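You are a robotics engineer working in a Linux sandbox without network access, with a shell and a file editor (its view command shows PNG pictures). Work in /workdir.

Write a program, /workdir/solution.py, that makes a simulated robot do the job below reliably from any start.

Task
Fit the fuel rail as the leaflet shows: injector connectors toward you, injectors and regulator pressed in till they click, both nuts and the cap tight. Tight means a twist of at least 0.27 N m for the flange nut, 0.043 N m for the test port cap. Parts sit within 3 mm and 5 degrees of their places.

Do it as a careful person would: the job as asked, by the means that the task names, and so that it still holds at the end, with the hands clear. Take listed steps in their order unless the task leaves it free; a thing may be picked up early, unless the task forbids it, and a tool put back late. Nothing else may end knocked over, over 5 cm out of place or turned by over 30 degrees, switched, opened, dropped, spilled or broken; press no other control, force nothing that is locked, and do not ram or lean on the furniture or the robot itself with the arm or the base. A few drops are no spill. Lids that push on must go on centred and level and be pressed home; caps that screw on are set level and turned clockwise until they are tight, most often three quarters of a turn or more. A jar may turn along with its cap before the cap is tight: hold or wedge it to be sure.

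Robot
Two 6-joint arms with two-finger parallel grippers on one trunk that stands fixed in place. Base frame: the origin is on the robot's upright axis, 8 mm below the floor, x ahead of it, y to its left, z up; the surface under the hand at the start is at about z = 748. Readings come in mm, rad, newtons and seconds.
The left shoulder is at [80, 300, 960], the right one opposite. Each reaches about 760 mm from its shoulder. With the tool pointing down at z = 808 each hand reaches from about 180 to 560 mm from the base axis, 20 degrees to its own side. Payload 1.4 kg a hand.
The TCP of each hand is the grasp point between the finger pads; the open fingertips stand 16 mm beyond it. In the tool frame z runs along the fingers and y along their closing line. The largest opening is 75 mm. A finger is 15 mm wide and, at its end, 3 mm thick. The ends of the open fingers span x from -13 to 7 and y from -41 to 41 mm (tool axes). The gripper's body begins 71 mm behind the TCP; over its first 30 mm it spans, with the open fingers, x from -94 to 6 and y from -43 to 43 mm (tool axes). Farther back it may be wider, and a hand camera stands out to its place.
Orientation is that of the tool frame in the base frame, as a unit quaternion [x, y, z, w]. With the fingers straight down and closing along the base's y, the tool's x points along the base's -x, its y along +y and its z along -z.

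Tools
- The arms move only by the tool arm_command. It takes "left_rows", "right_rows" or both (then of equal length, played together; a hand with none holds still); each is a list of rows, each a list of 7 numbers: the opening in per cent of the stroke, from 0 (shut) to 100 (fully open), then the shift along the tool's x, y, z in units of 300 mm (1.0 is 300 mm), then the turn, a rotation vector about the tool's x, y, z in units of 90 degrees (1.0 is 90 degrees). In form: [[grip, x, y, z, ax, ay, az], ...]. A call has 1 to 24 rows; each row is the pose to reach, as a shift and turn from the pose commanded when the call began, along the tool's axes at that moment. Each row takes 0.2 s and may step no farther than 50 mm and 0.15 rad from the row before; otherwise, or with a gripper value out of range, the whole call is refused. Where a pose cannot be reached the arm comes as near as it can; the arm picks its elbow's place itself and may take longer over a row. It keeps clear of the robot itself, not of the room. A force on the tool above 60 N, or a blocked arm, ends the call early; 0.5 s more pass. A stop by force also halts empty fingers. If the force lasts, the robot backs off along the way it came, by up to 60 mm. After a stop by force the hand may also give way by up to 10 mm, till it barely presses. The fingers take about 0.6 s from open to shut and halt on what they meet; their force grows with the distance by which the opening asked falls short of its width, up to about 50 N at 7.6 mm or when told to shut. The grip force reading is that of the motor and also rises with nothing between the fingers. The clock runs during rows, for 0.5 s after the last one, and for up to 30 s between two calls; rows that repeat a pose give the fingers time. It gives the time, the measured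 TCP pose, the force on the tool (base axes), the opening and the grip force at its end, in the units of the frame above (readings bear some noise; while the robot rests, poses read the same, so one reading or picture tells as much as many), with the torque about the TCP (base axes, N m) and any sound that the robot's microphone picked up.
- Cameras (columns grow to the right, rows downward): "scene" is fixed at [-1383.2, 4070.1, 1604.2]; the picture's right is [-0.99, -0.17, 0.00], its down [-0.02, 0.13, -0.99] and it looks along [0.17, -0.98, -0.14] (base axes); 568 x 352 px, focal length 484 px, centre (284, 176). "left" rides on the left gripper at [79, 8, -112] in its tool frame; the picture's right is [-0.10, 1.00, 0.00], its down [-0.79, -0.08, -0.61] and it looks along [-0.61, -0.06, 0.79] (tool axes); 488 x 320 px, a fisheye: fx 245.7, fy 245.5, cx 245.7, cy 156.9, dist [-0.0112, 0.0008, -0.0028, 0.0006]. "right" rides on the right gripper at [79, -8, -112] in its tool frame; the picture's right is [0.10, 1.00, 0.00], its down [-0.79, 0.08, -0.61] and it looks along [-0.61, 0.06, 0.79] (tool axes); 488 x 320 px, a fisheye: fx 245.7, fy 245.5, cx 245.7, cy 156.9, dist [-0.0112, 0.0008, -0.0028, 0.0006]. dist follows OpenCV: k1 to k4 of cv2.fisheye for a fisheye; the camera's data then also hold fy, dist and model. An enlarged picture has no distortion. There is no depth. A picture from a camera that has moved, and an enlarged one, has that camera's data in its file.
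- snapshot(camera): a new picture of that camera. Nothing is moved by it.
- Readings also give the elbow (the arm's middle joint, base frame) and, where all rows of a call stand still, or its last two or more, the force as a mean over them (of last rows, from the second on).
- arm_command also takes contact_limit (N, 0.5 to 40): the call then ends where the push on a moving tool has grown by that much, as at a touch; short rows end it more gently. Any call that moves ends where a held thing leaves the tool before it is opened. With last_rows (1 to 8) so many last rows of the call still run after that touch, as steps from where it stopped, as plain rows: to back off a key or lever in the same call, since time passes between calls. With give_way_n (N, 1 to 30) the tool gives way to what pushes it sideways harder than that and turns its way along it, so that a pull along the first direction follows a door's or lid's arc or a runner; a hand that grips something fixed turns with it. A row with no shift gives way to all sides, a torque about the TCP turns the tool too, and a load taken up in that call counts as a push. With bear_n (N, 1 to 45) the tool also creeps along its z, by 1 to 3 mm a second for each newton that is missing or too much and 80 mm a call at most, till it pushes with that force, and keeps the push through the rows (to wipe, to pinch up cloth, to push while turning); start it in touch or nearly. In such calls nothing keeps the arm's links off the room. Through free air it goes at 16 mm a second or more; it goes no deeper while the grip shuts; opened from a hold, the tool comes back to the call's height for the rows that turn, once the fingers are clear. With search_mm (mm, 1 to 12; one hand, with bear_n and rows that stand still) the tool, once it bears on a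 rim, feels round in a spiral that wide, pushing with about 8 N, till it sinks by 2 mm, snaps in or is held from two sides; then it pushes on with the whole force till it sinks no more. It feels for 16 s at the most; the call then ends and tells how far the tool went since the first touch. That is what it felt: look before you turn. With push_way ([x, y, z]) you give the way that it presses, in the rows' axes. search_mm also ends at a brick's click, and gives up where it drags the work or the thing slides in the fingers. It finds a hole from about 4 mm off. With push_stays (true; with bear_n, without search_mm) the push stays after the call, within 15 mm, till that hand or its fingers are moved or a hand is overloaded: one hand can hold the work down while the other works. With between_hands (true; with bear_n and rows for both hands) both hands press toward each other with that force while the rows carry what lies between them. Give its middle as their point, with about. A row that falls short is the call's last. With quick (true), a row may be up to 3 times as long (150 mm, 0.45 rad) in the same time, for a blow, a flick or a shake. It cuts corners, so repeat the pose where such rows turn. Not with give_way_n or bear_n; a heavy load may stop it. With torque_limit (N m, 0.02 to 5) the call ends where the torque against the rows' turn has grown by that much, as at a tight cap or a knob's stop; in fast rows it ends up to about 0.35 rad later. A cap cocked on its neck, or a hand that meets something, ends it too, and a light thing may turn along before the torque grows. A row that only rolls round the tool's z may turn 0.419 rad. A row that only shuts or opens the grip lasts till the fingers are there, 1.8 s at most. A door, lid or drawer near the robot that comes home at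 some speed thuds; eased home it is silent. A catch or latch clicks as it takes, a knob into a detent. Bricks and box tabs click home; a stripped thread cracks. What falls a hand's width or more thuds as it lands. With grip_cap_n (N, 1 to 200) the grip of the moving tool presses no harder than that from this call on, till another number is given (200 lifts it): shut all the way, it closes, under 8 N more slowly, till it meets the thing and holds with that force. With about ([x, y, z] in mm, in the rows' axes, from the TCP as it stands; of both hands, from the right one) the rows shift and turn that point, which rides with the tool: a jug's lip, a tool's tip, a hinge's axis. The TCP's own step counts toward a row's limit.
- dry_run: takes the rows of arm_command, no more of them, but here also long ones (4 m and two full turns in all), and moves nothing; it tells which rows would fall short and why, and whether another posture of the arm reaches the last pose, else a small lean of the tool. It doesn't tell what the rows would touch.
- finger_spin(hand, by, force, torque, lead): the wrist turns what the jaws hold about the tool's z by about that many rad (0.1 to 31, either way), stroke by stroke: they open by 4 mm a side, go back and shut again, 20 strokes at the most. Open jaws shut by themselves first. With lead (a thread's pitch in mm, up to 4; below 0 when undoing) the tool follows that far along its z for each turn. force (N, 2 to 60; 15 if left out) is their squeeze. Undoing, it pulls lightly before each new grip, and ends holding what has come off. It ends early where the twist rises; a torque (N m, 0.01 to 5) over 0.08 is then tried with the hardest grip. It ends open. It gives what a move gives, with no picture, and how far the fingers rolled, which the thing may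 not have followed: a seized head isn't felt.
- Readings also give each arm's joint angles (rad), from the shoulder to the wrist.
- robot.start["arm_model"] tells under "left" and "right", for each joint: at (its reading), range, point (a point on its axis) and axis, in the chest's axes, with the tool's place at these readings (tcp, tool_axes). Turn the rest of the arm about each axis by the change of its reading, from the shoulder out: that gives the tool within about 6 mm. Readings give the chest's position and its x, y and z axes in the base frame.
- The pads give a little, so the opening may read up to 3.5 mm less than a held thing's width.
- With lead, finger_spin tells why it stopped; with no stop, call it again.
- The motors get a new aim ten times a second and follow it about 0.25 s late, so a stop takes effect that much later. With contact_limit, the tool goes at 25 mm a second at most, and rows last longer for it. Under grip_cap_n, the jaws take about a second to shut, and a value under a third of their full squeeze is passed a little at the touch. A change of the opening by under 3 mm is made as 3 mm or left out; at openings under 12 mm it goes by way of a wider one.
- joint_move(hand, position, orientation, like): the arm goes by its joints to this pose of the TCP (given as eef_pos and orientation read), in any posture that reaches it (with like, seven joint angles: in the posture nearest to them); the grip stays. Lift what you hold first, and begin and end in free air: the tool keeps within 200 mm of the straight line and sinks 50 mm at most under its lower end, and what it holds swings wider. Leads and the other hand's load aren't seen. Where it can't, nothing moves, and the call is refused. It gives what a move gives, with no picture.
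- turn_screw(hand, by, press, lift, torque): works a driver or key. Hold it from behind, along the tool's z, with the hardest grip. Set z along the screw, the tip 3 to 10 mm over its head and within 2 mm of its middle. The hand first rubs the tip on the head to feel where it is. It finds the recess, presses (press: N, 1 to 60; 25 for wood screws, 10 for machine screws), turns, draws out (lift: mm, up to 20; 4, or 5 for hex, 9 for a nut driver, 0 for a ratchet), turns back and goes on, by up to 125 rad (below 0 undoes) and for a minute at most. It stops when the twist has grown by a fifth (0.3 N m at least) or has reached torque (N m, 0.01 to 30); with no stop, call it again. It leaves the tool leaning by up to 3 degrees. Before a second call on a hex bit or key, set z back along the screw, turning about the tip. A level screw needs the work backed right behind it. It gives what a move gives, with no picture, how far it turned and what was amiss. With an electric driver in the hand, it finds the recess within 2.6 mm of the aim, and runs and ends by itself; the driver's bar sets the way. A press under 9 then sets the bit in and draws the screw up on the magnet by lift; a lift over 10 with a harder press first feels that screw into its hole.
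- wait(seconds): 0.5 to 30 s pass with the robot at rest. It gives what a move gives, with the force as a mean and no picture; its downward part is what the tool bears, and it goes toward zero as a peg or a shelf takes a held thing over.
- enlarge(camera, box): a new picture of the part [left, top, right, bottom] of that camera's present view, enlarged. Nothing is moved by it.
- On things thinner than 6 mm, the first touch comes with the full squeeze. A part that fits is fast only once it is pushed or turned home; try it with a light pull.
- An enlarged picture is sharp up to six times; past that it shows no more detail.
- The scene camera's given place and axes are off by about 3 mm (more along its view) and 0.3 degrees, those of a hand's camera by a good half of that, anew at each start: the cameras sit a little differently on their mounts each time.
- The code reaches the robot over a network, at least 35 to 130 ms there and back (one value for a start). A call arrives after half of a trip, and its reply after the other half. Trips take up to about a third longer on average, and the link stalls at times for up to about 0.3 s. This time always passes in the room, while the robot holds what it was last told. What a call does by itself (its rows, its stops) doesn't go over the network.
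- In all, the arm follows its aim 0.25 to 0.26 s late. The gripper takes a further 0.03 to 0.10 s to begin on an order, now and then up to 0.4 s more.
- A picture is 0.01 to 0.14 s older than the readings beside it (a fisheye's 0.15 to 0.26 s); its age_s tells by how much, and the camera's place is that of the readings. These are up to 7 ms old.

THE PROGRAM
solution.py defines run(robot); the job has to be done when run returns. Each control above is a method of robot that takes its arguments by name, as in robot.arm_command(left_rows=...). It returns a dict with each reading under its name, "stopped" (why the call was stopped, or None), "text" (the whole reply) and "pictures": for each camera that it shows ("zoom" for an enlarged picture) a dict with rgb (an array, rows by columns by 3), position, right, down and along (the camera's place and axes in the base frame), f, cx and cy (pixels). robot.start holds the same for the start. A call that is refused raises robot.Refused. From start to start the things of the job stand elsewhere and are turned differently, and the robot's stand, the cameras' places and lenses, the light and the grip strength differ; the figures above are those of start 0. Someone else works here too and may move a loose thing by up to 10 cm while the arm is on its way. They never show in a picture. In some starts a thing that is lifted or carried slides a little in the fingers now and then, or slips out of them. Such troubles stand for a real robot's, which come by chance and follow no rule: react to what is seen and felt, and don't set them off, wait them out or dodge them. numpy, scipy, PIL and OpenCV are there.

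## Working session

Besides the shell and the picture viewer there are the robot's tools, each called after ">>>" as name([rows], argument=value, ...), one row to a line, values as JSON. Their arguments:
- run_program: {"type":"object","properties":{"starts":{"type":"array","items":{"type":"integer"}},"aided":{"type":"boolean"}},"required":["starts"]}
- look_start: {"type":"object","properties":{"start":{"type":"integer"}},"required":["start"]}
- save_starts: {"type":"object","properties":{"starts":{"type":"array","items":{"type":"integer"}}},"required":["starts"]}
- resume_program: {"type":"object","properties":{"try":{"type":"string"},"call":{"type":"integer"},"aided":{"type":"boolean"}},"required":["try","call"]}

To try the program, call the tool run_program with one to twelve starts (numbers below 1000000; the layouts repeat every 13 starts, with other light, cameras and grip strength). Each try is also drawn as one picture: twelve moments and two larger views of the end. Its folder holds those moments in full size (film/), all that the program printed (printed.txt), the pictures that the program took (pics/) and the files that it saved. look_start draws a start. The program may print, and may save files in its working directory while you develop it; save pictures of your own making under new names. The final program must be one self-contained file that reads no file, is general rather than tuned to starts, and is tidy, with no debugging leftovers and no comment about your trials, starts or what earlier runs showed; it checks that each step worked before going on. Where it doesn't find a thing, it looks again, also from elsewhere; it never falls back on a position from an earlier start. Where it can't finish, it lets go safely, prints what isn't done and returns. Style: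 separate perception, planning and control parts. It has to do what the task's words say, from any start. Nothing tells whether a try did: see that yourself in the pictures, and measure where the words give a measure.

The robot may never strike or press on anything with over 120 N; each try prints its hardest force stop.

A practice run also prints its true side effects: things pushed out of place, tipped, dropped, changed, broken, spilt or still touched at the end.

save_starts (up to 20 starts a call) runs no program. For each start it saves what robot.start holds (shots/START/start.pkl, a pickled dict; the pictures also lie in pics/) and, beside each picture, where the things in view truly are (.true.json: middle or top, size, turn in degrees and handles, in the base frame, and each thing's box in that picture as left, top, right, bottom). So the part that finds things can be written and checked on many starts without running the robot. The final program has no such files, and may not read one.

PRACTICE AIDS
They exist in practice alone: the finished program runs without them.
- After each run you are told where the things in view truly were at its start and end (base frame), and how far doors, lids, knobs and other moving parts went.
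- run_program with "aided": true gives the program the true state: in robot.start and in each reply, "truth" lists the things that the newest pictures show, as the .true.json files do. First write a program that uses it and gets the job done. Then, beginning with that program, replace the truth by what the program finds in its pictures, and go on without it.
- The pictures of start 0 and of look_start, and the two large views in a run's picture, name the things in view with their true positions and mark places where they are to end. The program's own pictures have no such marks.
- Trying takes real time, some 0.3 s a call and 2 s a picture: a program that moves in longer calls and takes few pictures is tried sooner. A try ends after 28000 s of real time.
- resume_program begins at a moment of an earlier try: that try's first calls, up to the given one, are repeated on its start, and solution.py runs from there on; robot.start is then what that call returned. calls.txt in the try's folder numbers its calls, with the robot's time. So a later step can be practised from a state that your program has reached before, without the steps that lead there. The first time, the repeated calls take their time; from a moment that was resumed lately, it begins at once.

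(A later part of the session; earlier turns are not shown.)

```bash
cd /workdir && cat src/k_handling.py
```

```text
SQUEEZE = {'seal': 200, 'injector': 200, 'spacer': 35, 'rail': 200, 'nut': 35, 'cap': 12, 'regulator': 200,
           'driver': 200}
CLICKING = ('injector', 'regulator')
SEAL_PINCH, MOST_SAG = 1.9, 66.0
LEADS, THREAD_LENGTHS = {'nut': 1.25, 'cap': 0.8}, {'nut': 8.8, 'cap': 2.4}
TIGHT = {'nut': 0.27, 'cap': 0.043}
SURELY_TIGHT = {'nut': 1.5 * TIGHT['nut'], 'cap': 2 * TIGHT['cap']}
CRANK_SQUEEZES = {'nut': (8, 200), 'cap': (14, 20)}    # to run down and to tighten


class Load:
    """A part in a hand: its pose in the tool frame, its width there, and whether it cannot swivel."""

    def __init__(self, part, frame, width, firm):
        self.part, self.frame, self.width, self.firm = part, frame, width, firm
        self.setbacks, self.snapped = 0, False

    @property
    def middle(self):
        return self.part.at(self.frame).middle


class Observer(Station):
    """Measures things in close pictures."""

    @staticmethod
    def outline(thing):
        """Points that frame a thing for an enlarged picture."""
        balls = thing.balls()
        return (balls[:, None, :3] + balls[:, None, 3:] * np.vstack([np.eye(3), -np.eye(3)])).reshape(-1, 3)

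    def see(self, thing, pictures, focus, doubt):
        """The pose of a thing, held or not, in close pictures; None if it doesn't show there."""
        guess, others = thing, self.world.solids(thing)
        for arm in self.arms.values():
            if arm.load and arm.load.part is thing:
                guess, others = arm.held, others + [arm.hand]
            elif arm.load:
                others = self.world.solids(thing, arm.load.part) + [arm.hand, arm.held]
        fit = measure(guess, pictures, focus, doubt, others)
        if fit.match < 0.66:
            wider = measure(guess, pictures, focus, 9 * doubt, others, restarts=20)
            dbg('   wider %.2f %.2f' % (fit.match, wider.match))  #dev
            fit = wider if wider.match > fit.match + (0.015 if thing.kind == 'driver' else 0.1) else fit
        dbg('   see', 'held' if guess is not thing else '', thing.kind, 'm %.2f n %d' % (fit.match, fit.count), carry(fit.thing.frame @ inverse(guess.frame), focus) - focus, difference(fit.thing.frame, guess.frame)[3:] / DEG)  #dev
        for picture in pictures: note('measure', picture=picture, thing=guess, fit=fit.thing, others=others, focus=focus, doubt=doubt, match=fit.match, held=guess is not thing)  #dev
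        least = 0.35 if thing.kind == 'seal' and guess is not thing else 0.52
        return fit.thing.frame if likeness(fit, pictures, others) > least and fit.count > 20 else None

    def register(self, arm, thing, pictures, focus, doubt, most=np.inf):
        """Corrects where the arm and its pictures are believed to be, from a known thing in them.

        Returns the pose of the thing as it is seen to be turned about the focus.
        """
        frame = self.see(thing, pictures, focus, doubt)
        shift = None if frame is None else focus - carry(frame @ inverse(thing.frame), focus)
        if shift is None or length(shift) > most:
            raise Setback(f'the {thing.kind} is not where it was')
        arm.model.local = arm.model.local + shift
        for picture in pictures:
            picture.repose(thing.frame @ inverse(frame) @ picture.camera)
        return shifted(frame, shift)

    def anchor(self, arm, part, spot):
        """With the arm registered to a loose part: corrects the places of both by the big things near a spot."""
        def shift_both(shift):
            part.frame, arm.model.local = shifted(part.frame, shift), arm.model.local + shift

        if length(arm.model.local) > 7:
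            shift_both(-arm.model.local)
        near = [thing for thing in self.world.solids(part) if thing.size.max() > 200 and thing.distance(spot[None])[0] < 45
                and thing.place[2] + thing.size[2] > part.middle[2] - 1]
        for thing in near:
            frame = self.see(thing, [arm.look(spot[None], 100)], spot, spread(3, 0.3))
            shift = ORIGIN if frame is None else carry(frame @ inverse(thing.frame), spot) - spot
            if thing is near[0]:
                shift_both(-shift)
            else:
                thing.frame = shifted(thing.frame, shift * [1, 1, 0])
        shift_both(self.world.rested(part).place - part.place)

    def check_load(self, arm, pictures, shift, turn_deg, spin_deg):
        """Finds how the part sits in the hand."""
        part = arm.load.part
        doubt = spread((shift, 0.25, shift), (turn_deg / 3, turn_deg, turn_deg / 3), axes_of(arm.tool))
        doubt += spread(0, (0, 0, spin_deg * (part.kind in ('injector', 'nut'))), axes_of(arm.held.frame))
        if part.kind == 'seal' and len(pictures) == 1:
            doubt = spread((shift, shift, 0.1), 0.5, axes_of(pictures[0].camera))
        frame = self.see(part, pictures, carry(arm.tool, PAD_MIDDLE), doubt)
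        if frame is None and arm.width > 5 and part.kind not in LONG:
            fit, merit = pose_part(part.kind, arm.held.middle, pictures, part.scale, self.world.solids(part))
            dbg('   in hand anew %.2f' % merit)  #dev
            frame = fit.thing.frame if merit > 0.6 else None
        if frame is None and part.kind != 'seal':
            raise Setback(f'the {part.kind} is not in the hand as it was taken')
        if frame is None or part.at(frame).distance(carry(arm.tool, [FRONT_CORNER, BACK_CORNER, PAD_DEEP])).min() > 3.5:
            raise LostGrip(f'the {part.kind} is no longer between the fingers')
        arm.load.frame = inverse(arm.tool) @ frame

    def range_load(self, arm, pictures):
        """Corrects the arm along its own line of sight by where its load shows in pictures from aside."""
        held = arm.held
        doubt = spread((0.4, 0.4, 3), 0.4, swing(Z, unit(held.middle - place_of(arm.camera))))
        fit = measure(held, pictures, held.middle, doubt, self.world.solids(arm.load.part) + [arm.hand], restarts=6)
        dbg('   ranged m %.2f n %d' % (fit.match, fit.count), fit.thing.middle - held.middle)  #dev
        if fit.match > 0.5 and fit.count > 20:
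            arm.model.local = arm.model.local + fit.thing.middle - held.middle

    def review(self, arm, part, host, doubt):
        """Measures, against its host, how a part sits that the arm has just let go of."""
        pictures = [arm.look(np.vstack([self.outline(part), part.place + ring_points(18, [-18, 0], 6)]), 5)]
        wide = [arm.look(part.place[None], 85)] if part.kind == 'nut' else []
        self.register(arm, host, pictures + wide, part.place, spread(0.8, 0.25))
        frame = self.see(part, pictures, part.place, doubt)
        if frame is None:
            raise Setback(f'the {part.kind} is not where it was put')
        part.frame = frame

    def view_part(self, part, earlier=()):
        top = self.outline(part)[:, 2].max() + 2
        return self.view(part.middle * [1, 1, 0] + ring_points(0.2 * part.size.max(), [top], 6), (220, 280, 340), earlier)

    def register_host(self, arm, berth):
        self.register(arm, berth.host, [arm.look(berth.mouth[None], 85)], berth.mouth, spread(2.5, 0.3))

    def find_anew(self, part, *spots):
        """Looks for a part at the spots, then round about; it is struck off if it isn't found."""
        self.world.things.remove(part)
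        found = next(filter(None, (self.inspect(part.kind, spot) for spot in spots)), None) or self.seek(part.kind, part.middle)
        if found:
            part.frame = found.frame
            self.world.things.append(part)

    def relocate(self, part):
        """Makes sure that a part is where it is believed to be, or else finds out where it has got to."""
        try:
            arm = self.view_part(part)
            part.frame = self.register(arm, part, [arm.look(self.outline(part), 20)], part.middle, spread(4, 4))
            self.anchor(arm, part, part.middle)
        except Setback:
            self.find_anew(part, *[part.middle] * (part.kind not in LONG))

    def mouths(self, arm, berth):
        """The points at which the load will meet its host."""
        if arm.load.part.kind == 'rail':
            return self.world.manifold.point([(STUD_X, y, STUD_TOP) for y in STUD_Y])
        return berth.mouth[None]

    def post_viewers(self, arm, berth):
        """The arms whose cameras see the load over its berth; the free one is brought to look from aside."""
        mouths, viewers = self.mouths(arm, berth), []
        for viewer in (arm, self.other(arm)):
            try:
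                if viewer is not arm:
                    points = np.vstack([mouth + ring_points(15, (1, 9), 5) for mouth in mouths])
                    self.view(points, (230, 300, 380, 470), [arm.camera], 0.4 * len(mouths), [viewer])
                self.register(viewer, berth.host, [viewer.look(mouths, 85)], berth.mouth, spread(2.5, 0.3))
                viewers.append(viewer)
            except Setback as setback:
                dbg('  no view', viewer.side, setback)  #dev
                continue
        return viewers

    def sight(self, arm, berth, viewers, spin_deg=2):
        """Finds where the load is against the mouth of its berth."""
        mouths, seen, registered = self.mouths(arm, berth), [], []
        scenes = [np.vstack([self.outline(arm.held), berth.mouth + ring_points(20, [-20, 0], 6)])]
        scenes += [mouth + ring_points(30, [-45, 5], 6) for mouth in mouths if len(mouths) > 1]
        for viewer in viewers:
            pictures = [viewer.look(scene, 4) for scene in scenes[:1 if viewer is arm else None]]
            with suppress(Setback):
                self.register(viewer, berth.host, pictures, berth.mouth, spread(0.6, 0.2), 3.5)
                registered.append(viewer)
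            seen += pictures * (viewer is arm or viewer in registered)
        if not registered:
            raise Setback(f'the place of the {arm.load.part.kind} is not to be seen')
        squeezed = arm.load.part.kind == 'seal' and len(seen) == 2
        self.check_load(arm, seen[:1] if squeezed else seen, 1.5, 3, spin_deg)
        if squeezed:
            self.range_load(arm, seen[1:])
        dbg('  sight', arm.held.place - berth.mouth, truly(arm.robot, arm.load.part.kind, arm.held.middle))  #dev


class Handler(Observer):
    """Takes parts up and sets them down, guided by the hands' cameras."""

    def __init__(self, robot):
        super().__init__(robot)
        self.clicked, self.slips, self.setbacks = set(), Counter(), Counter()
        self.stance = None

    def go_to(self, arm, tool, opening=FULL_OPENING):
        self.stance = tool
        q, margin = arm.model.solve(shifted(tool, arm.model.local))
        if margin < 0.02:
            raise Setback(f'the {arm.side} arm cannot reach there')
        self.go(arm, q, opening)

    @staticmethod
    def home_in(arm, goal, point=ORIGIN, tolerance=1.2):
        for _ in range(3):
            arm.glide(goal, point=point)
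            if length(arm.shortfall(point)) < tolerance:
                break

    def plan(self, part, goals, arm=None):
        """The first hop of the best way for a part, which the arm may be holding, to one of the berths."""
        held = arm and (arm.side, inverse(arm.load.frame), arm.load.width, arm.load.firm)
        cost, hops = plan_hops(self.world, self.calibration.models, part, goals, held)
        dbg(' plan', part.kind, '%.2f' % cost, desc(part, hops))  #dev
        if not hops:
            raise NoGrip(f'there is no way to bring the {part.kind} to its place')
        return hops[0]

    def has_room(self, arm, part, hop):
        tool = part.frame @ hop.take_grip
        q, margins = arm.model.solve(np.stack([tool, opened(tool, (hop.take_opening - hop.width) / 2)]))
        balls = arm_balls(arm.model, q, hand_balls([hop.width, hop.take_opening]))
        dbg('  room %.1f' % self.world.clearance(balls, self.world.without(part), 9).min(), margins.min(), arm.model.local)  #dev
        return margins.min() > 0.02 and self.world.clearance(balls, self.world.without(part), 3).min() > -0.8

    def grasp(self, part, hop):
        """Shuts a hand on the part and returns its arm; None if the part turns out to lie so that there's no room."""
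        arm, grip, width, opening = self.arms[hop.side], hop.take_grip, hop.width, hop.take_opening

        def goal(back):
            return opened(part.frame @ grip, (opening - width) / 2) @ pose(-back * Z)

        upright = axis_of(part.frame)[2] > 0.99 and part.kind not in ('injector', 'driver')
        turn = (0.3, 0.3, 6 if part.kind == 'nut' else 1) if upright else (2, 2, 3)
        self.go_to(arm, part.frame @ grip @ pose(-BACK_OFF * Z), opening)
        for back, slack in ((16, 4), (0, 1)):
            pinch = carry(part.frame @ grip, PAD_MIDDLE)
            part.frame = self.register(arm, part, [arm.look(self.outline(part), 2 + 2 * slack)], pinch, spread(slack, turn))
            if back:
                self.anchor(arm, part, pinch)
                if not self.has_room(arm, part, hop):
                    return None
            self.home_in(arm, goal(back), tolerance=1.3 + back)
        if length(arm.shortfall()) > 4.5:
            raise Bump(f'the fingers meet something beside the {part.kind}')
        dbg('  at grip', arm.shortfall(), arm.force)  #dev
        arm.relax()
        rows = arm.line(arm.tool @ inverse(goal(0)) @ part.frame @ grip, 3)
        shut = width - SEAL_PINCH - 0.5 * min(self.slips[part], 4) if part.kind == 'seal' else 0
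        openings = np.r_[np.linspace(opening, width + 2, len(rows) + 1)[1:-1], [shut] * 3]
        with suppress(LostGrip):
            arm.play(settling(settling(rows)), openings, free=False, grip_cap_n=SQUEEZE[part.kind])
        if arm.width > width:
            arm.grip(shut)
        dbg('  gripped', arm.width, round(width, 1), arm.shortfall(), arm.force)  #dev
        askew = length(difference(grip, hop.held_grip)[3:])
        if not -5 < arm.width - width < 3 + 2 * (part.kind == 'nut') + 20 * askew:
            raise Setback(f'the {part.kind} is not between the fingers')
        miss = inverse(arm.tool) @ part.frame @ grip
        arm.load = Load(part, pose(-miss[1, 3] * Y) @ miss @ inverse(hop.held_grip), width, hop.firm)
        return arm

    def twist(self, arm, berth):
        """Turns the load where it stands to its pose in the berth; False if the hand has no room for that."""
        viewers = self.post_viewers(arm, berth)
        for _ in range(4):
            self.sight(arm, berth, viewers, 6)
            goal = self.aim(arm, pose(arm.held.place, axes_of(berth.frame)))
            if length(difference(goal, arm.tool)[3:]) < 1.2 * DEG:
                break
            arm.relax()
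            try:
                rows = arm.line(goal, 25, place_of(arm.load.frame))
            except Setback:
                return False
            if Router(self.world, arm.model, self.bystanders(arm), hand_balls(arm.width)).gaps(rows).min() < 1:
                return False
            arm.play(settling(rows), free=False)
< truncated lines 275-318 >
...load at the goal; a round part is turned about as in the like pose."""
        if arm.load.part.kind in ROUND:
            held = axes_of((arm.intended_tool if like is None else like) @ arm.load.frame)
            goal = pose(place_of(goal), swing(held[:, 2], axis_of(goal)) @ held)
        return goal @ inverse(arm.load.frame)

    def set_down(self, arm, hop):
        berth = hop.berth
        self.go_to(arm, shifted(self.aim(arm, berth.frame, berth.frame @ hop.put_grip), (berth.depth + HOVER) * Z))
        if berth.host:
            self.enter(arm, berth)
        else:
            arm.glide(self.aim(arm, shifted(berth.frame, 5 * Z)))

    def enter(self, arm, berth):
        """Brings the load, from above, some way into the mouth of a berth."""
        def move(height, pace):
            arm.glide(self.aim(arm, shifted(berth.frame, (berth.depth + height) * Z + aside)), None, pace,
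                      place_of(arm.load.frame), height > 0)
            dbg('  at', height, arm.held.place - berth.mouth, difference(arm.tool, self.aim(arm, berth.frame))[3:] / DEG, arm.force)  #dev
            return (berth.mouth - arm.held.place)[2]

        def astray():
            tips = carry(inverse(arm.tool), self.mouths(arm, berth))
            miss = carry(arm.tool, tips) - carry(self.aim(arm, berth.frame), tips)
            return length(miss[:, :2]).max() > 1.5 or axis_of(arm.held.frame)[2] < np.cos(1.5 * DEG)

        inside, aside = 0 if arm.load.part.kind in THREADED else min(7.0, berth.depth + 1), ORIGIN
        viewers = self.post_viewers(arm, berth)
        move(6, 8)
        for aside in np.vstack([ORIGIN, ORIGIN, ring_points(1.2, [0], 3), ring_points(2.4, [0], 5)]):
            self.sight(arm, berth, viewers)
            if astray():
                move(4, 5)
            if move(-3.5, 3) > min(1.5, inside - 3) and (inside < 5 or move(-inside, 3) > inside - 3.5):
                return
            arm.glide(shifted(arm.tool, 5 * Z), pace=4)
        raise Setback(f'the {arm.load.part.kind} does not go in')

    def lower(self, arm, berth, height):
        """Goes down until the load is at that height over its pose in the berth; where it sticks, it is wiggled.

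        The soft wrist turns friction from below into a push aside, which jams; so a force straight down leads the way.
        """
        tip, goal = place_of(arm.load.frame), shifted(arm.tool, (place_of(berth.frame) - arm.held.place + height)[2] * Z)
        for force in (2 * bool(berth.host), 4, 6, 8):
            arm.relax()
            if force > 4:
                self.wiggle(arm)
                arm.relax()
            rows = settling(arm.line(goal, 4))
            to_go = np.abs(arm.model.tool(rows)[:, 2, 3] - goal[2, 3])
            leads = np.minimum(force, to_go / arm.kinematics.sag(arm.q))
            arm.play(rows, None, np.outer(leads, arm.preload(arm.q, np.r_[-Z, ORIGIN], tip)), free=False)
            dbg('  lowered', arm.held.place - place_of(berth.frame), arm.force)  #dev
            if arm.shortfall(tip)[2] > height - 5 or not berth.host:
                return
        raise Setback(f'the {arm.load.part.kind} sticks on its way in')

    @staticmethod
    def bear_down(arm, point, forces, rock=False):
        """Pushes down by a point of the tool, harder and harder and at last rocking, unless its load snaps in."""
        forces = np.unique(np.minimum(forces, MOST_SAG / arm.kinematics.sag(arm.q)))
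        for push in [[-force * Z] for force in forces] + [ring_points(aside, [-forces[-1]], 12) for aside in (3, 7)] * rock:
            if not (arm.load and arm.load.snapped):
                arm.push(push, point)
                dbg('  press %.0f' % -push[0][2], difference(arm.tool @ pose(point), arm.intended_tool @ pose(point)) * U6, arm.force, arm.width)  #dev
                arm.follow(0.5 * rock)
        arm.push([ORIGIN], point)

    @staticmethod
    def wiggle(arm):
        """Pushes the load lightly down and toward all sides, so that it finds the middle of its hole."""
        arm.push([*ring_points(2.5, [-1.5, -3], 8), -6 * Z, -6 * Z, ORIGIN], place_of(arm.load.frame))

    def tamp(self, part, spot, opening, forces, bias=ORIGIN):
        """Presses on a spot of a part with the fingertips, biased square to their closing line; returns the arm."""
        options = [(*press_stance(self.world, arm.model, arm.q, spot, opening, self.world.without(part)), arm)
                   for arm in self.arms.values()]
        cost, tool, tip, arm = min(options, key=lambda option: option[0])
        if not np.isfinite(cost):
            raise Setback(f'no hand can press on the {part.kind}')
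        dbg(' tamp', arm.side, cost, tip, arm.kinematics.sag(arm.model.solve(tool)[0]))  #dev
        tool = shifted(tool, bias - dot(bias, axis_of(tool, 1)) * axis_of(tool, 1))
        self.go_to(arm, shifted(tool, 8 * Z) @ pose(-18 * Z), opening)
        self.register(arm, self.world.manifold, [arm.look(spot[None], 85)], spot, spread(2.5, 0.3))
        self.home_in(arm, shifted(tool, 7 * Z), tip, 2)
        with suppress(Setback):
            self.register(arm, self.world.manifold, [arm.look(spot[None], margin) for margin in (30, 85)], spot, spread(1, 0.25), 4)
        arm.glide(tool, pace=3, free=False)
        self.bear_down(arm, tip, forces)
        arm.glide(shifted(tool, 6 * Z) @ pose(-25 * Z))
        return arm

    def let_go(self, arm, opening):
        self.park(self.other(arm))
        arm.load.part.frame = arm.held.frame
        if arm.load.snapped and arm.load.part.kind in CLICKING:
            self.clicked.add(arm.load.part)
        gap, arm.load = (opening - arm.load.width) / 2, None
        arm.relax()
        rows = np.vstack([arm.intended, arm.line(opened(arm.tool, gap), 2)])
        arm.play(settling(rows), np.r_[np.linspace(arm.width + 4, opening, len(rows)), opening], free=False)
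        self.retreat(arm)

    def put_aside(self, arm):
        """Lays the load on a free spot, however it sits in the hand."""
        opening = arm.load.width + 12
        tool = unloading_stance(self.world, arm.model, arm.load.part, arm.load.frame, opening)
        if tool is None:
            raise Setback(f'there is no place to lay the {arm.load.part.kind} down')
        self.go_to(arm, shifted(tool, HOVER * Z))
        arm.glide(tool, pace=3, free=False)
        self.let_go(arm, opening)

    def draw(self, part, berth):
        """Draws a part out of its berth, and sets the berth to where the cameras then take the part to have stood."""
        if arm := self.grasp(part, self.plan(part, [berth])):
            start = arm.tool
            arm.glide(shifted(start, (berth.depth - 6) * Z), pace=5, free=False)
            in_mouth, rise = arm.q, place_of(arm.tool - start)[2]
            arm.glide(shifted(start, (berth.depth + 8) * Z), pace=5)
            arm.model.local = ORIGIN
            self.sight(arm, berth, self.post_viewers(arm, berth))
            berth.frame = shifted(arm.model.tool(in_mouth) @ arm.load.frame, -rise * Z)
        return arm

    def shove(self, driver, berth, part, start):
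        """Takes the driver from its berth, unless it is in hand, and pushes a part farther from its start."""
        if not (arm := self.holder() or self.draw(driver, berth)):
            return
        self.check_load(arm, [arm.look(self.outline(arm.held))], 1.5, 5, 0)
        push = plan_shove(self.world, self.calibration.models, arm.side, driver, arm.load.frame, part, part.middle - start)
        if not push:
            raise Setback(f'the {part.kind} cannot be pushed')
        dbg(' shove', self.world.manifold.local(part.middle), push.shift, '%.1f' % push.merit, push.outcome, truly(arm.robot, 'driver', arm.held.middle))  #dev
        self.go_to(arm, self.aim(arm, push.stops[0]))
        with suppress(Setback):
            self.register(arm, self.world.manifold, [arm.look(push.floor[None], 130)], push.floor, spread(2.5, 0.3), 9)
        nose = place_of(arm.load.frame)
        arm.glide(self.aim(arm, push.stops[1]), pace=6, point=nose)
        down = arm.shortfall(nose)[2] > -8
        for stop in push.stops[[3, 4] if down else [0]]:
            dbg('  nose', self.world.manifold.local(arm.held.place), arm.shortfall(nose), arm.force)  #dev
            arm.glide(self.aim(arm, stop), pace=6, point=nose)
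        part.frame = shifted(part.frame, 0.8 * down * push.outcome)
        self.find_anew(part)
        if part in self.world.things:
            self.relocate(part)

    @staticmethod
    def retreat(arm):
        """Draws an open hand back along its fingers, as far as the arm can."""
        for back in (BACK_OFF, 25, 12):
            with suppress(Setback):
                return arm.glide(arm.tool @ pose(-back * Z))


class Fastener(Handler):
    """Screws parts on with the fingers, stroke by stroke, with the hand swinging round the thread."""

    def swing(self, arm, crank, part, start, end, pace=45.0):
        """Turns the part clockwise; returns the twist (N m) that the arm feels about the thread at the end."""
        rows = arm.rows(crank.tools(part.place, np.linspace(start, end, 17), LEADS[part.kind] * part.scale), pace)
        with suppress(LostGrip):
            arm.play(settling(rows), free=False)
        return arm.torque[2] + np.cross(place_of(arm.tool) - part.place, arm.force)[2] / 1000

    @staticmethod
    def holds_fast(arm):
        """Pulls lightly on what the hand holds; False if that comes up."""
        arm.glide(shifted(arm.tool, 8 * Z), pace=3, free=False)
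        dbg('  pulled', arm.shortfall(np.array(PAD_TIP)), arm.force)  #dev
        return arm.shortfall(np.array(PAD_TIP))[2] - 0.2 * arm.force[2] > 2.3

    def start_thread(self, part, seat):
        """Sets a part level on its thread and turns it till it has caught."""
        arm, hop = self.deliver(part, seat)
        self.park(self.other(arm))
        part.frame = frame = shifted(seat.frame, THREAD_LENGTHS[part.kind] * part.scale * Z)
        crank = Crank(self.world, arm.model, part, seat, shifted(self.aim(arm, frame), -part.place))
        span = max(crank.span, 30 * DEG)
        for depth in (1, 3, 5):
            pressed = part.at(shifted(frame, -depth * Z))
            arm.glide(crank.tools(pressed.place), pace=3, free=False)
            self.swing(arm, crank, pressed, 0, span, 30)
            if self.holds_fast(arm):
                self.let_go(arm, hop.put_opening)
                part.frame = frame
                return
            arm.play(arm.rows(crank.tools(pressed.place + 8 * Z, np.linspace(span, 0, 17)), 30))
        raise Setback(f'the {part.kind} does not catch its thread')

    def tighten(self, arm, crank, part, idle):
        """One stroke in short steps, up to a twist well over what is asked for; returns the twists that were felt."""
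        angle, twists = 0.0, [0.0, 0.0]
        while angle < crank.span and min(twists[-2:]) < SURELY_TIGHT[part.kind] and arm.width > 5:
            step = min(np.interp(twists[-1], (0.1, 0.4), (20, 4)) * DEG, crank.span - angle)
            twists.append(self.swing(arm, crank, part, angle, angle + step, 25) - idle)
            angle += step
        dbg('  twists', np.array(twists[2:]), 'idle %.2f' % idle, arm.width)  #dev
        return np.array(twists)

    def swing_back(self, arm, crank, part, seat):
        """Opens and returns for the next stroke; the part's height is measured or, where it is hidden, reckoned."""
        arm.relax()
        turned = -difference(arm.tool, crank.tools(part.place))[5]
        rows = arm.rows(crank.tools(part.place, np.linspace(turned, 0, 17)), 48)
        arm.play(np.vstack([arm.intended, arm.intended, rows, rows[-1]]), crank.opening)
        sunk = min(turned / (2 * np.pi) * LEADS[part.kind] * part.scale, (part.place - place_of(seat.frame))[2])
        part.frame = shifted(part.frame, -sunk * Z)
        with suppress(Setback):
            self.review(arm, part, seat.host, spread((0.05, 0.05, 0.8), (0.1, 0.1, 30)))

    def run_down(self, arm, crank, part, seat):
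        """Makes strokes until the part is felt to be tight, or the pads have long slipped on a cap that is down.

        The cap's small twist hardly shows beside the joints' friction, so it gets three turns at the least.
        """
        lead, is_nut = LEADS[part.kind] * part.scale, part.kind == 'nut'
        per_turn = int(np.ceil(2 * np.pi / crank.span - 0.01))
        heights, idles, tight_steps, stalls = [], [0.1], [], 0
        for stroke in range(12 * per_turn):
            heights.append((part.place - place_of(seat.frame))[2])
            stalls = (stalls + 1) * (stroke >= per_turn and heights[-1 - per_turn] - heights[-1] < 0.3 * lead)
            may_end = is_nut or stroke * crank.span > 5.9 * np.pi
            if stalls > per_turn and may_end and heights[-1] > 1.5:
                break
            if stalls > per_turn and may_end and not is_nut:
                return
            firm = stalls > 0 or is_nut and heights[-1] < 1.3
            self.home_in(arm, crank.tools(part.place), np.array(PAD_TIP))
            arm.shut(CRANK_SQUEEZES[part.kind][int(firm)], crank.width + 3)
            if arm.width < crank.width - 3.5:
                raise LostGrip(f'the {part.kind} is not on its thread')
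            if firm:
                twists = self.tighten(arm, crank, part, np.percentile(idles, 40))
                tight_steps.append(is_nut * (twists > 1.2 * TIGHT[part.kind]).sum())
                slips_when_tight = sum(tight_steps) > 2 and np.count_nonzero(tight_steps) > 1
                if may_end and (twists[-2:].min() >= SURELY_TIGHT[part.kind] or slips_when_tight):
                    return
            else:
                idles.append(self.swing(arm, crank, part, 0, crank.span))
            dbg('  stroke h %.2f T %.2f' % (heights[-1], idles[-1]), arm.width, arm.shortfall(), truly(arm.robot, part.kind, part.at(seat.frame).middle))  #dev
            self.swing_back(arm, crank, part, seat)
        raise Setback(f'the {part.kind} does not run down its thread')

    def screw_on(self, part, seat):
        if self.holder() or not seat.holds(part):
            self.start_thread(part, seat)
        crank, arm = max(((Crank(self.world, arm.model, part, seat), arm) for arm in self.arms.values()),
                         key=lambda option: option[0].merit)
        dbg(' crank', arm.side, crank.span / DEG, angle_between(axis_of(crank.grip), -Z) / DEG)  #dev
        if not crank.span:
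            raise Setback(f'no hand can turn the {part.kind}')
        self.go_to(arm, crank.tools(part.place) @ pose(-BACK_OFF / 2 * Z), crank.opening)
        self.register_host(arm, seat)
        part.frame = pose(np.r_[seat.mouth[:2], part.place[2]])
        with suppress(Setback):
            self.review(arm, part, seat.host, spread((0.3, 0.3, 1.5), (0.1, 0.1, 30)))
        self.run_down(arm, crank, part, seat)
        arm.relax()
        arm.play([arm.intended] * 3, crank.opening)
        self.retreat(arm)
        return arm
```

```bash
cd /workdir && cat src/l_job.py && cat src/i_control.py
```

```text
DEPTHS = {'seal': BOSS_TOP - SEAL_FLOOR, 'injector': NOZZLE, 'spacer': STUD_TOP - POST_TOP,
          'rail': STUD_TOP - RAIL_SEAT - TAB_LOW, 'nut': STUD_TOP - RAIL_SEAT - TAB_TOP,
          'cap': PORT_TOP - PORT_FOOT, 'regulator': SPIGOT}
PUSHES = (14, 20, 27, 35, 41, 47)
SHIFT_LIMIT, TURN_LIMIT = 3.0, 5 * DEG
MOST_ATTEMPTS, MOST_SHOVES = 10, 12


class Job(Fastener):
    """The steps of the leaflet."""

    def __init__(self, robot):
        super().__init__(robot)
        self.fitted, self.presses = [], Counter()

    def seats(self, kind):
        """The seats of that kind, the one farthest from the arms first."""
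        manifold = self.world.manifold
        host = self.world.of_kind('rail')[0] if kind in ('cap', 'regulator') else manifold
        seats = [Berth(pose(place, axes_of(manifold.frame)), 0.0, host, DEPTHS[kind] * manifold.scale)
                 for place in manifold.point(SEATS[kind])]
        return sorted(seats, key=lambda seat: -min(length(seat.mouth - arm.kinematics.base) for arm in self.arms.values()))

    def free_seats(self, kind):
        return [seat for seat in self.seats(kind) if not any(part.kind == kind and seat.holds(part) for part in self.fitted)]

    def in_seat(self, part):
        return any(length((part.place - place)[:2]) < 12 and part.place[2] > place[2] - 6
                   for place in self.world.manifold.point(SEATS[part.kind]))

    def taking_cost(self, part, world):
        return Relay(world, self.calibration.models, part, []).taking_cost()

    def fit_seal(self, part, seat):
        forces = PUSHES[1:4]
        if not seat.holds(part) or axis_of(part.frame)[2] < np.cos(16 * DEG):
            arm, hop = self.deliver(part, Berth(shifted(seat.frame, 2 * Z), 0.0, seat.host, seat.depth - 2))
            self.wiggle(arm)
            self.let_go(arm, hop.put_opening)
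            self.review(arm, part, seat.host, spread(1, 4))
            dbg('  released', part.place - place_of(seat.frame), axis_of(part.frame)[:2] / DEG, truly(arm.robot, 'seal', part.middle))  #dev
            if length((part.place - seat.mouth)[:2]) > 3 or axis_of(part.frame)[2] < np.cos(16 * DEG):
                return arm
            forces = [22]
        top = np.r_[(part.place + seat.mouth)[:2] / 2, place_of(seat.frame)[2] + SEAL_HEIGHT * part.scale]
        return self.tamp(part, top, 15 * part.scale, forces, np.clip(-25 * axis_of(part.frame) * [1, 1, 0], -3, 3))

    def click_in(self, part, seat):
        """If a part doesn't click, it is let go to be taken anew where it stands or, every other time, drawn out."""
        arm, hop = self.deliver(part, seat)
        self.lower(arm, seat, 0)
        if hop.firm:
            self.bear_down(arm, np.array(PAD_MIDDLE), PUSHES, rock=True)
            self.presses[part] += 1
            if not arm.load.snapped and self.presses[part] % 2 == 0:
                raise Setback(f'the {part.kind} has not clicked')
        self.let_go(arm, hop.put_opening)
        return arm

    def fit_spacer(self, part, seat):
        arm, hop = self.deliver(part, seat)
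        self.lower(arm, seat, 2)
        self.let_go(arm, hop.put_opening)
        return arm

    def fit_rail(self, part, seat):
        if seat.holds(part):
            high_end = np.sign(axis_of(part.frame, 1)[2]) * PITCH
            return self.tamp(part, part.point((0, high_end, BAR_TOP)), 0, PUSHES[2:5])
        arm, hop = self.deliver(part, seat)
        self.lower(arm, seat, 0)
        self.bear_down(arm, np.array(PAD_MIDDLE), PUSHES[:3])
        self.let_go(arm, hop.put_opening)
        return arm

    def misfit(self, arm, part, seat):
        """How far the arm sees a part off its seat, as shares of the limits on shift and turn."""
        part.frame = seat.frame
        self.review(arm, part, seat.host, spread(1, {'rail': (0.4, 1, 0.2), 'nut': (1, 1, 30)}.get(part.kind, 4)))
        miss = difference(part.frame, seat.frame)
        turn = angle_between(axis_of(part.frame), Z) if part.kind in ROUND else length(miss[3:])
        shift = length(miss[:3]) + (part.kind == 'rail') * PITCH * abs(axis_of(part.frame, 1)[2])
        dbg('RESULT', '%.1f mm %.1f deg' % (shift, turn / DEG), truly(arm.robot, part.kind, part.at(seat.frame).middle, self.world))  #dev
        return np.array([shift / SHIFT_LIMIT, turn / TURN_LIMIT])

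    def judge(self, arm, part, seat, strictness):
        """Counts a part as fitted if it is seen within that share of the limits; in doubt, it looks from elsewhere."""
        allowed, shares = np.array([1, max(strictness, 0.75 * (part in self.clicked))]), []
        with suppress(Setback):
            shares.append(self.misfit(arm, part, seat))
        if not shares or part in self.clicked and (shares[0] > allowed).any():
            arm = self.view_part(part, [arm.camera])
            self.register_host(arm, seat)
            shares.append(self.misfit(arm, part, seat))
        if (np.mean(shares, axis=0) < allowed).all() and (part in self.clicked or part.kind not in CLICKING):
            part.frame = seat.frame
            self.fitted.append(part)

    def fit(self, part, seat, strictness):
        step = {'seal': self.fit_seal, 'injector': self.click_in, 'spacer': self.fit_spacer, 'rail': self.fit_rail,
                'nut': self.screw_on, 'cap': self.screw_on, 'regulator': self.click_in}[part.kind]
        self.judge(step(part, seat), part, seat, strictness)

    def free_hand(self, arm):
        """Opens a hand that holds nothing any more and takes it clear."""
        if arm.load:
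            part = arm.load.part
            fall = self.world.ground(arm.held.middle[None])[0] - arm.held.middle + part.size.min() / 2 * Z
            part.frame, arm.load = shifted(arm.held.frame, fall * (fall[2] < -part.size.max() / 2)), None
        elif self.router(arm, arm.width).gaps(arm.q) > 10:
            return
        arm.relax()
        arm.play([arm.intended] * 3, min(arm.width + 12, FULL_OPENING), free=False)
        self.retreat(arm)

    def recover(self, part, setback):
        """Lifts a part that is still held; else frees the hands, looks for the part and gets it within reach."""
        arm, lost = self.holder(), isinstance(setback, LostGrip)
        self.slips[part] += lost
        self.setbacks[part] += 1
        if arm and arm.width > arm.load.width - 6 and not (lost and part.kind == 'seal'):
            with suppress(Setback):
                arm.glide(shifted(arm.tool, 22 * Z))
            arm.load.setbacks, arm.load.snapped = arm.load.setbacks + 1, False
            if part.kind in LONG or arm.load.setbacks < 3 and not isinstance(setback, NoGrip):
                return
            self.put_aside(arm)
        for arm in self.arms.values():
            self.free_hand(arm)
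        self.relocate(part)
        stuck = isinstance(setback, NoGrip) or self.setbacks[part] > 2
        if stuck and part.kind not in LONG and not self.in_seat(part) and self.taking_cost(part, self.world) > 2.5:
            self.rake(part)

    def attempt(self, part, step, *arguments):
        """Tells whether a step with a part ran without a setback."""
        self.stance = None
        try:
            step(part, *arguments)
            return True
        except Setback as setback:
            dbg('SETBACK', setback)  #dev
            if self.stance is not None and not isinstance(setback, NoGrip):
                self.world.mishaps.append((self.stance, 0.8 if isinstance(setback, Bump) else 0.25))
            with suppress(Setback):
                self.recover(part, setback)
            return False

    def bring(self, part, *berths):
        self.leave(*self.deliver(part, *berths))

    def rake(self, part):
        """Pushes a part that is hard to take out into the open with the nut driver, and puts that back."""
        world, start = self.world, part.middle
        for stand, driver in zip(world.of_kind('stand'), world.of_kind('driver')):
            berth = Berth(load_of(stand)[0].frame, 0.0, stand, DRIVER_DEPTH * stand.scale)
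            outcomes = Counter()
            while (outcomes[True] < MOST_SHOVES and outcomes[False] < 4 and {part, driver} <= set(world.things)
                   and self.taking_cost(part, world) > 1.3 + 0.1 * outcomes[True]):
                outcomes[self.attempt(driver, self.shove, berth, part, start)] += 1
            for _ in range(MOST_ATTEMPTS):
                if self.holder() or driver in world.things and not berth.holds(driver):
                    self.attempt(driver, self.bring, berth)

    def loose(self, *kinds):
        """The part of these kinds that a hand still holds, or else those that aren't fitted."""
        arm = self.holder()
        if arm and arm.load.part.kind in kinds:
            return [arm.load.part]
        if arm:
            self.put_aside(arm)
        return [part for part in self.world.of_kind(*kinds) if part not in self.fitted]

    def fit_all(self, kind):
        """Fills the seats of one kind; False if several attempts in a row fail."""
        failures = Counter()
        while self.free_seats(kind) and sum(failures.values()) < MOST_ATTEMPTS:
            if not self.loose(kind):
                self.world.things += filter(None, [self.seek(kind)])
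            seats, parts = self.free_seats(kind), self.loose(kind)
            if not parts:
                return False
            part, seat = min(((part, seat) for part in parts for seat in seats), key=lambda pair: (
                not pair[1].holds(pair[0]), failures[pair[0]] // 2, seats.index(pair[1]), -pair[0].place[0]))
            self.attempt(part, self.fit, seat, 0.55 if failures[part] < 3 else 1.0)
            failures = Counter() if part in self.fitted else failures + Counter([part])
        return not self.free_seats(kind)

    def hemmed_in(self, part):
        """Whether a part will be hard to take by the time that its turn has come."""
        world = self.world.with_fitted(('injector',) if part.kind == 'injector' else ('injector', 'rail'))
        return self.taking_cost(part, world) > 2

    def fetch(self, part):
        """Brings a part out into the open, and rather not next to the rail, which may have to be turned round."""
        world = self.world
        berths = [berth for berth in stations(world, part, self.seats(part.kind)[0]) if berth.host is not world.manifold]
        for berth in berths:
            berth.fee += 0.7 * any(rail.distance(berth.mouth[None], 130)[0] < 120 for rail in world.of_kind('rail'))
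        self.bring(part, *berths)

    def lay_out(self):
        """Fetches the parts that lie too close to the manifold while there is still room to do so."""
        tries = Counter()
        for _ in range(12):
            parts = [part for part in self.loose(*CLICKING) if self.holder() or tries[part] < 5
                     and self.world.manifold.distance(part.middle[None], 90)[0] < 89 and self.hemmed_in(part)]
            if not parts:
                break
            part = min(parts, key=lambda part: (tries[part], -abs(self.world.manifold.local(part.middle)[1])))
            dbg('FETCH', part.kind, self.world.manifold.local(part.middle))  #dev
            self.attempt(part, self.fetch)
            tries[part] += 1

    def look_round(self):
        for arm in self.arms.values():
            arm.travel([self.parking(arm)])
        for arm in self.arms.values():
            self.calibrate(arm)
        self.survey()

    def wind_up(self):
        """Puts back what a hand still holds, and takes both hands clear."""
        for arm in self.arms.values():
            if arm.load:
                berth = Berth(arm.load.part.frame)
                with suppress(Setback):
                    self.set_down(arm, self.plan(arm.load.part, [berth], arm))
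                with suppress(Setback):
                    self.lower(arm, berth, 0)
                    self.let_go(arm, arm.width + 12)
        for arm in self.arms.values():
            with suppress(Setback):
                self.park(arm)

    def undone(self):
        counts = {kind: len(seats) - sum(part.kind == kind for part in self.fitted) for kind, seats in SEATS.items()}
        return [f'{count} {kind}' for kind, count in counts.items() if count]


def run(robot):
    job = Job(robot)
    try:
        job.look_round()
        job.lay_out()
        all(job.fit_all(kind) for kind in SEATS)
    except Setback as setback:
        print('Stopped:', setback)
    job.wind_up()
    print('Not fitted: ' + ', '.join(job.undone()) if job.undone() else 'The fuel rail is fitted.')
# =============================================================================
# Control
# =============================================================================

WEIGHTS = {'seal': 0, 'injector': 0.7, 'spacer': 0, 'rail': 3.5, 'nut': 0, 'cap': 0, 'regulator': 0.9, 'driver': 0.9}


class Setback(Exception):
    """A step didn't work; the job looks again and tries once more."""


class LostGrip(Setback):
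    """What the fingers held has left them."""


class Bump(Setback):
    """An arm or a hand has met something."""


class NoGrip(Setback):
    """No hand can take a part as it lies."""


def eased(total):
    """Progress from 0 to 1 after each row, for a way of total full-speed rows."""
    count = 1
    while True:
        rows = np.arange(count)
        speeds = np.minimum(np.minimum(0.45 * (rows + 1), 0.1 * 2.0 ** np.minimum(rows[::-1], 5)), 1)
        if speeds.sum() >= total:
            return np.cumsum(speeds) / speeds.sum()
        count += 1


def settling(rows):
    """The rows with the last one repeated, for the arm to come to rest."""
    return np.vstack([rows, rows[-1]])


class Arm:
    """Moves one arm to true poses in spite of its soft joints and their friction.

    Each joint trails its command by a dead band, on the side given by its last motion;
    the command leads by as much.  The upright joint also has play that its reading doesn't show.
    Rows count from the robot's last command, which isn't told: a Kalman filter keeps track of it,
    and of how far the joints droop in the present posture.
    """

    DEAD_BAND = np.array([0.06, 0.29, 0.14, 0.48, 0.45, 0.48]) * DEG
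    PLAY = np.array([0.16, 0, 0, 0, 0, 0]) * DEG
    REVERSALS = np.array([[0.1], [0.35]]) * DEG    # travel after which a joint is led, and surely trails
    DROOP = np.array([0.03, 0.07, 0.07, 0.15, 0.3, 0.2]) * DEG
    READING_NOISE = np.r_[[0.0005] * 6, [0.15] * 3, [0.0008] * 3]

    def __init__(self, robot, side):
        self.robot, self.side, self.kinematics = robot, side, Kinematics(side)
        self.lens, self.column = robot.start['pictures'][side], None
        self._read(robot.start)
        camera = pose(self.lens['position'], rotation(rotation_vector(
            np.column_stack([self.lens[axis] for axis in ('right', 'down', 'along')]))))
        self.model = ArmModel(self.kinematics, self.q, inverse(self.kinematics.forward(self.q)) @ camera)
        self.asked, self.load, self.leaning = FULL_OPENING, None, False
        self._lose_command()

    def _lose_command(self):
        self.command, self.doubt = self.kinematics.forward(self.reading), block_diag(spread(4, 1), np.diag(self.DROOP ** 2))
        self.pushing, self.droop = np.zeros(6), np.zeros(6)
        self.relax()

    def relax(self):
        """Lets the next rows begin from where the arm is, with no push."""
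        self.intended, self.called, self.ways = self.q, self.q, np.zeros((2, 6))

    def follow(self, share):
        """Lets the next push count from that share of the way by which the hand has given."""
        self.intended = self.intended + share * (self.q - self.intended)

    def _read(self, reply):
        side, sign = self.side, self.kinematics.sign
        angles = reply[side + '_joint angles']
        q = np.array([-sign * angles[0], angles[1], angles[3] - np.pi / 2, angles[4],
                      sign * (angles[5] - np.pi / 2), -sign * angles[6]])
        read = pose(reply[side + '_eef_pos'], Rotation.from_quat(reply[side + '_orientation']).as_matrix())
        system = np.vstack([np.eye(6), self.kinematics.jacobian(q)]) / self.READING_NOISE[:, None]
        misses = np.r_[np.zeros(6), difference(read, self.kinematics.forward(q))] / self.READING_NOISE
        self.reading = q + np.linalg.lstsq(system, misses, rcond=None)[0]
        self.q = np.clip(self.reading if self.column is None else self.column,
                         self.reading - self.PLAY, self.reading + self.PLAY)
        self.column = self.q[0]
        self.width = reply[side + '_width']
        self.force = np.array(reply.get(side + '_mean force', reply[side + '_force']))
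        self.torque = np.array(reply[side + '_wrist_torque'])

    @property
    def tool(self):
        return self.model.tool(self.q)

    @property
    def intended_tool(self):
        return self.model.tool(self.intended)

    @property
    def camera(self):
        return self.model.camera(self.q)

    @property
    def hand(self):
        return Thing('hand', hand_shape(round(self.width)), self.tool)

    @property
    def held(self):
        """The part in the hand, where it is now."""
        return self.load.part.at(self.tool @ self.load.frame)

    def shortfall(self, point=ORIGIN):
        """From where a point of the tool is to where it was meant to be."""
        return carry(self.intended_tool, point) - carry(self.tool, point)

    def preload(self, q, wrench, point):
        """By how much the joints must be led for a point of the tool to push (N) and twist (N mm) so."""
        jacobian = lever(axes_of(self.model.tool(q)) @ point) @ self.kinematics.jacobian(q + self.model.offsets)
        return wrench @ jacobian / self.kinematics.STIFFNESS

    def _lead(self, q, preload):
        """The pose to command so that the joints go on to q."""
        ways = np.clip(self.ways + (q - self.intended) / self.REVERSALS, -1, 1)
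        if ways[0, 0] * self.ways[0, 0] < 0:
            self.column = self.intended[0] + self.q[0] - self.called[0]
        self.ways, self.intended, self.pushing = ways, q, preload
        return self.kinematics.forward(q + ways[0] * (self.DEAD_BAND + self.PLAY) + preload + self.droop)

    def _send(self, commands, openings, options):
        steps = inverse(self.command) @ commands
        rows = np.column_stack([100 * openings / FULL_OPENING, place_of(steps) / 300,
                                rotation_vector(axes_of(steps)) / (np.pi / 2)])
        try:
            reply = self.robot.arm_command(**{self.side + '_rows': rows.round(7).tolist()}, **options)
        except self.robot.Refused as refusal:
            self.relax()
            raise Setback(f'the {self.side} arm refused: {refusal}') from refusal
        self._read(reply)
        carried = block_diag(lever(place_of(commands[-1]) - place_of(self.command)), np.eye(6))
        self.command, self.asked = commands[-1], openings[-1]
        self.doubt = carried @ self.doubt @ carried.T + block_diag(spread(0.1, 0.03), np.diag(self.DROOP ** 2) / 16)
        if self.load and 'snap' in reply['text']:
            self.load.snapped = True
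        leant_before, self.leaning = self.leaning, 'leant on' in reply['text']
        if reply['stopped'] or 'out of reach' in reply['text']:
            self._lose_command()
            why = reply['stopped'] or 'out of reach'
            raise (LostGrip if 'left the tool' in why else Bump)(f'the {self.side} arm was stopped: {why}')
        if self.leaning and not leant_before:
            self.relax()
            raise Bump(f'the {self.side} arm has brushed against something')

    def _track_command(self):
        """Corrects the believed command by where the free arm has come to rest."""
        to_joints = np.linalg.inv(self.kinematics.jacobian(self.reading))
        noise = (to_joints @ spread(0.46, 0.134) @ to_joints.T
                 + np.diag((0.06 * DEG) ** 2 + (self.DEAD_BAND * (1 - np.abs(self.ways[1]))) ** 2))
        effect = np.hstack([to_joints, -np.eye(6)])
        gain = self.doubt @ effect.T @ np.linalg.inv(effect @ self.doubt @ effect.T + noise)
        step = gain @ (self.reading - self.intended - self.ways[0] * self.PLAY)
        self.command, self.droop = nudged(self.command, step[:6]), self.droop + step[6:]
        self.doubt = self.doubt - gain @ effect @ self.doubt

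    def guess_droop(self, q):
        """Begins anew with the droop, from the weight of the load in that posture."""
        weight = self.load and WEIGHTS[self.load.part.kind] * self.load.part.scale ** 3
        self.droop = self.preload(q, np.r_[weight * Z, ORIGIN], self.load.middle) if weight else np.zeros(6)
        self.doubt = block_diag(self.doubt[:6, :6], np.diag(self.DROOP ** 2) + np.outer(self.droop, self.droop) / 6)

    def play(self, path, openings=None, preloads=0.0, free=True, **options):
        """Runs through rows of joint readings, with the fingers' openings and the joints' preloads.

        free tells that the hand ends without touching anything.
        """
        openings = np.broadcast_to(self.asked if openings is None else openings, len(path))
        preloads = np.broadcast_to(preloads, np.shape(path))
        ramp = np.linspace(self.pushing, preloads[0], int(travel_length(self.pushing, preloads[0]) / 4) + 2)[1:-1]
        path, preloads = np.vstack([self.intended] * len(ramp) + [path]), np.vstack([ramp, preloads])
        openings = np.r_[[self.asked] * len(ramp), openings]
        for rows in np.array_split(np.arange(len(path)), -(-len(path) // 24)):
            self.called = self.intended
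            self._send(np.array([self._lead(path[row], preloads[row]) for row in rows]), openings[rows], options)
        if free:
            self._track_command()

    def _paced(self, path, pace):
        """Rows along a finely sampled path, of at most pace mm or its equal in turning."""
        steps = difference(*(self.kinematics.forward(part) for part in (path[1:], path[:-1])))
        cost = np.maximum(length(steps[:, :3]), 340 * length(steps[:, 3:])) / pace
        progress = np.r_[0, np.cumsum(cost + 1e-9)]
        marks = eased(progress[-1]) * progress[-1]
        return np.column_stack([np.interp(marks, progress, joint) for joint in path.T])

    def travel(self, route, opening=None, pace=33.0):
        """Goes by the joints through free air; the fingers take the opening halfway."""
        self.relax()
        self.guess_droop(route[-1])
        legs = [self._paced(np.linspace(a, b, 30), pace) for a, b in zip([self.intended, *route], route)]
        rows = np.vstack(legs + [route[-1]])
        arriving = travel_length(rows, route[-1]) < 1.5 * travel_length(rows, self.intended) + 1e-6
        self.play(rows, np.where(arriving, self.asked if opening is None else opening, self.asked))

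    def rows(self, tools, pace):
        path, margin = self.model.solve(tools)
        if margin[1:].min() < min(0.012, margin[0]):
            raise Setback(f'the {self.side} arm cannot reach there')
        return self._paced(path, pace)

    def line(self, goal, pace=8.0, point=ORIGIN):
        """Rows that take a point of the tool on a straight line to where it is at the goal pose."""
        start = self.intended_tool @ pose(point)
        steps = np.linspace(0, 1, 16)[:, None] * difference(goal @ pose(point), start)
        return self.rows(nudged(start, steps) @ pose(-point), pace)

    def glide(self, goal, opening=None, pace=8.0, point=ORIGIN, free=True):
        self.relax()
        rows = self.line(goal, pace, point)
        self.play(settling(rows), opening, free=free)

    def push(self, forces, point):
        """Pushes by a point of the tool with one force after the other, from where the tool is meant to be."""
        wrenches = np.pad([*forces, forces[-1]], ((0, 0), (0, 3)))
        self.play([self.intended] * len(wrenches), None, self.preload(self.intended, wrenches, point), free=False)

    def grip(self, opening, **options):
        self._send(np.array([self.command] * 3), np.full(3, float(opening)), options)

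    def shut(self, squeeze, width):
        """Shuts the fingers with a squeeze in N; gently shut, they need a second call to come within the width."""
        with suppress(LostGrip):
            self.grip(0, grip_cap_n=squeeze)
        if self.width > width:
            self.grip(0)

    def blank_picture(self, data):
        return Picture(data, self.camera, self.hand)

    def look(self, points=None, margin=6.0):
        """A picture of all that the camera sees, or one enlarged on the points with a margin in mm."""
        if points is None:
            return self.blank_picture(self.robot.snapshot(camera=self.side)['pictures'][self.side])
        view = self.blank_picture(self.lens)
        pixels = np.clip(view.project(points), 0, view.size)
        low, high = pixels.min(axis=0), pixels.max(axis=0)
        half = (high - low) / 2 + margin * view.focal / length(points - view.eye).min()
        half = np.minimum(np.maximum(half.max(), 38), view.size / 2)
        middle = np.clip((low + high) / 2, half, view.size - half)
        box = [int(round(value)) for value in (*(middle - half), *(middle + half))]
        return self.blank_picture(self.robot.enlarge(camera=self.side, box=box)['pictures']['zoom'])
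```

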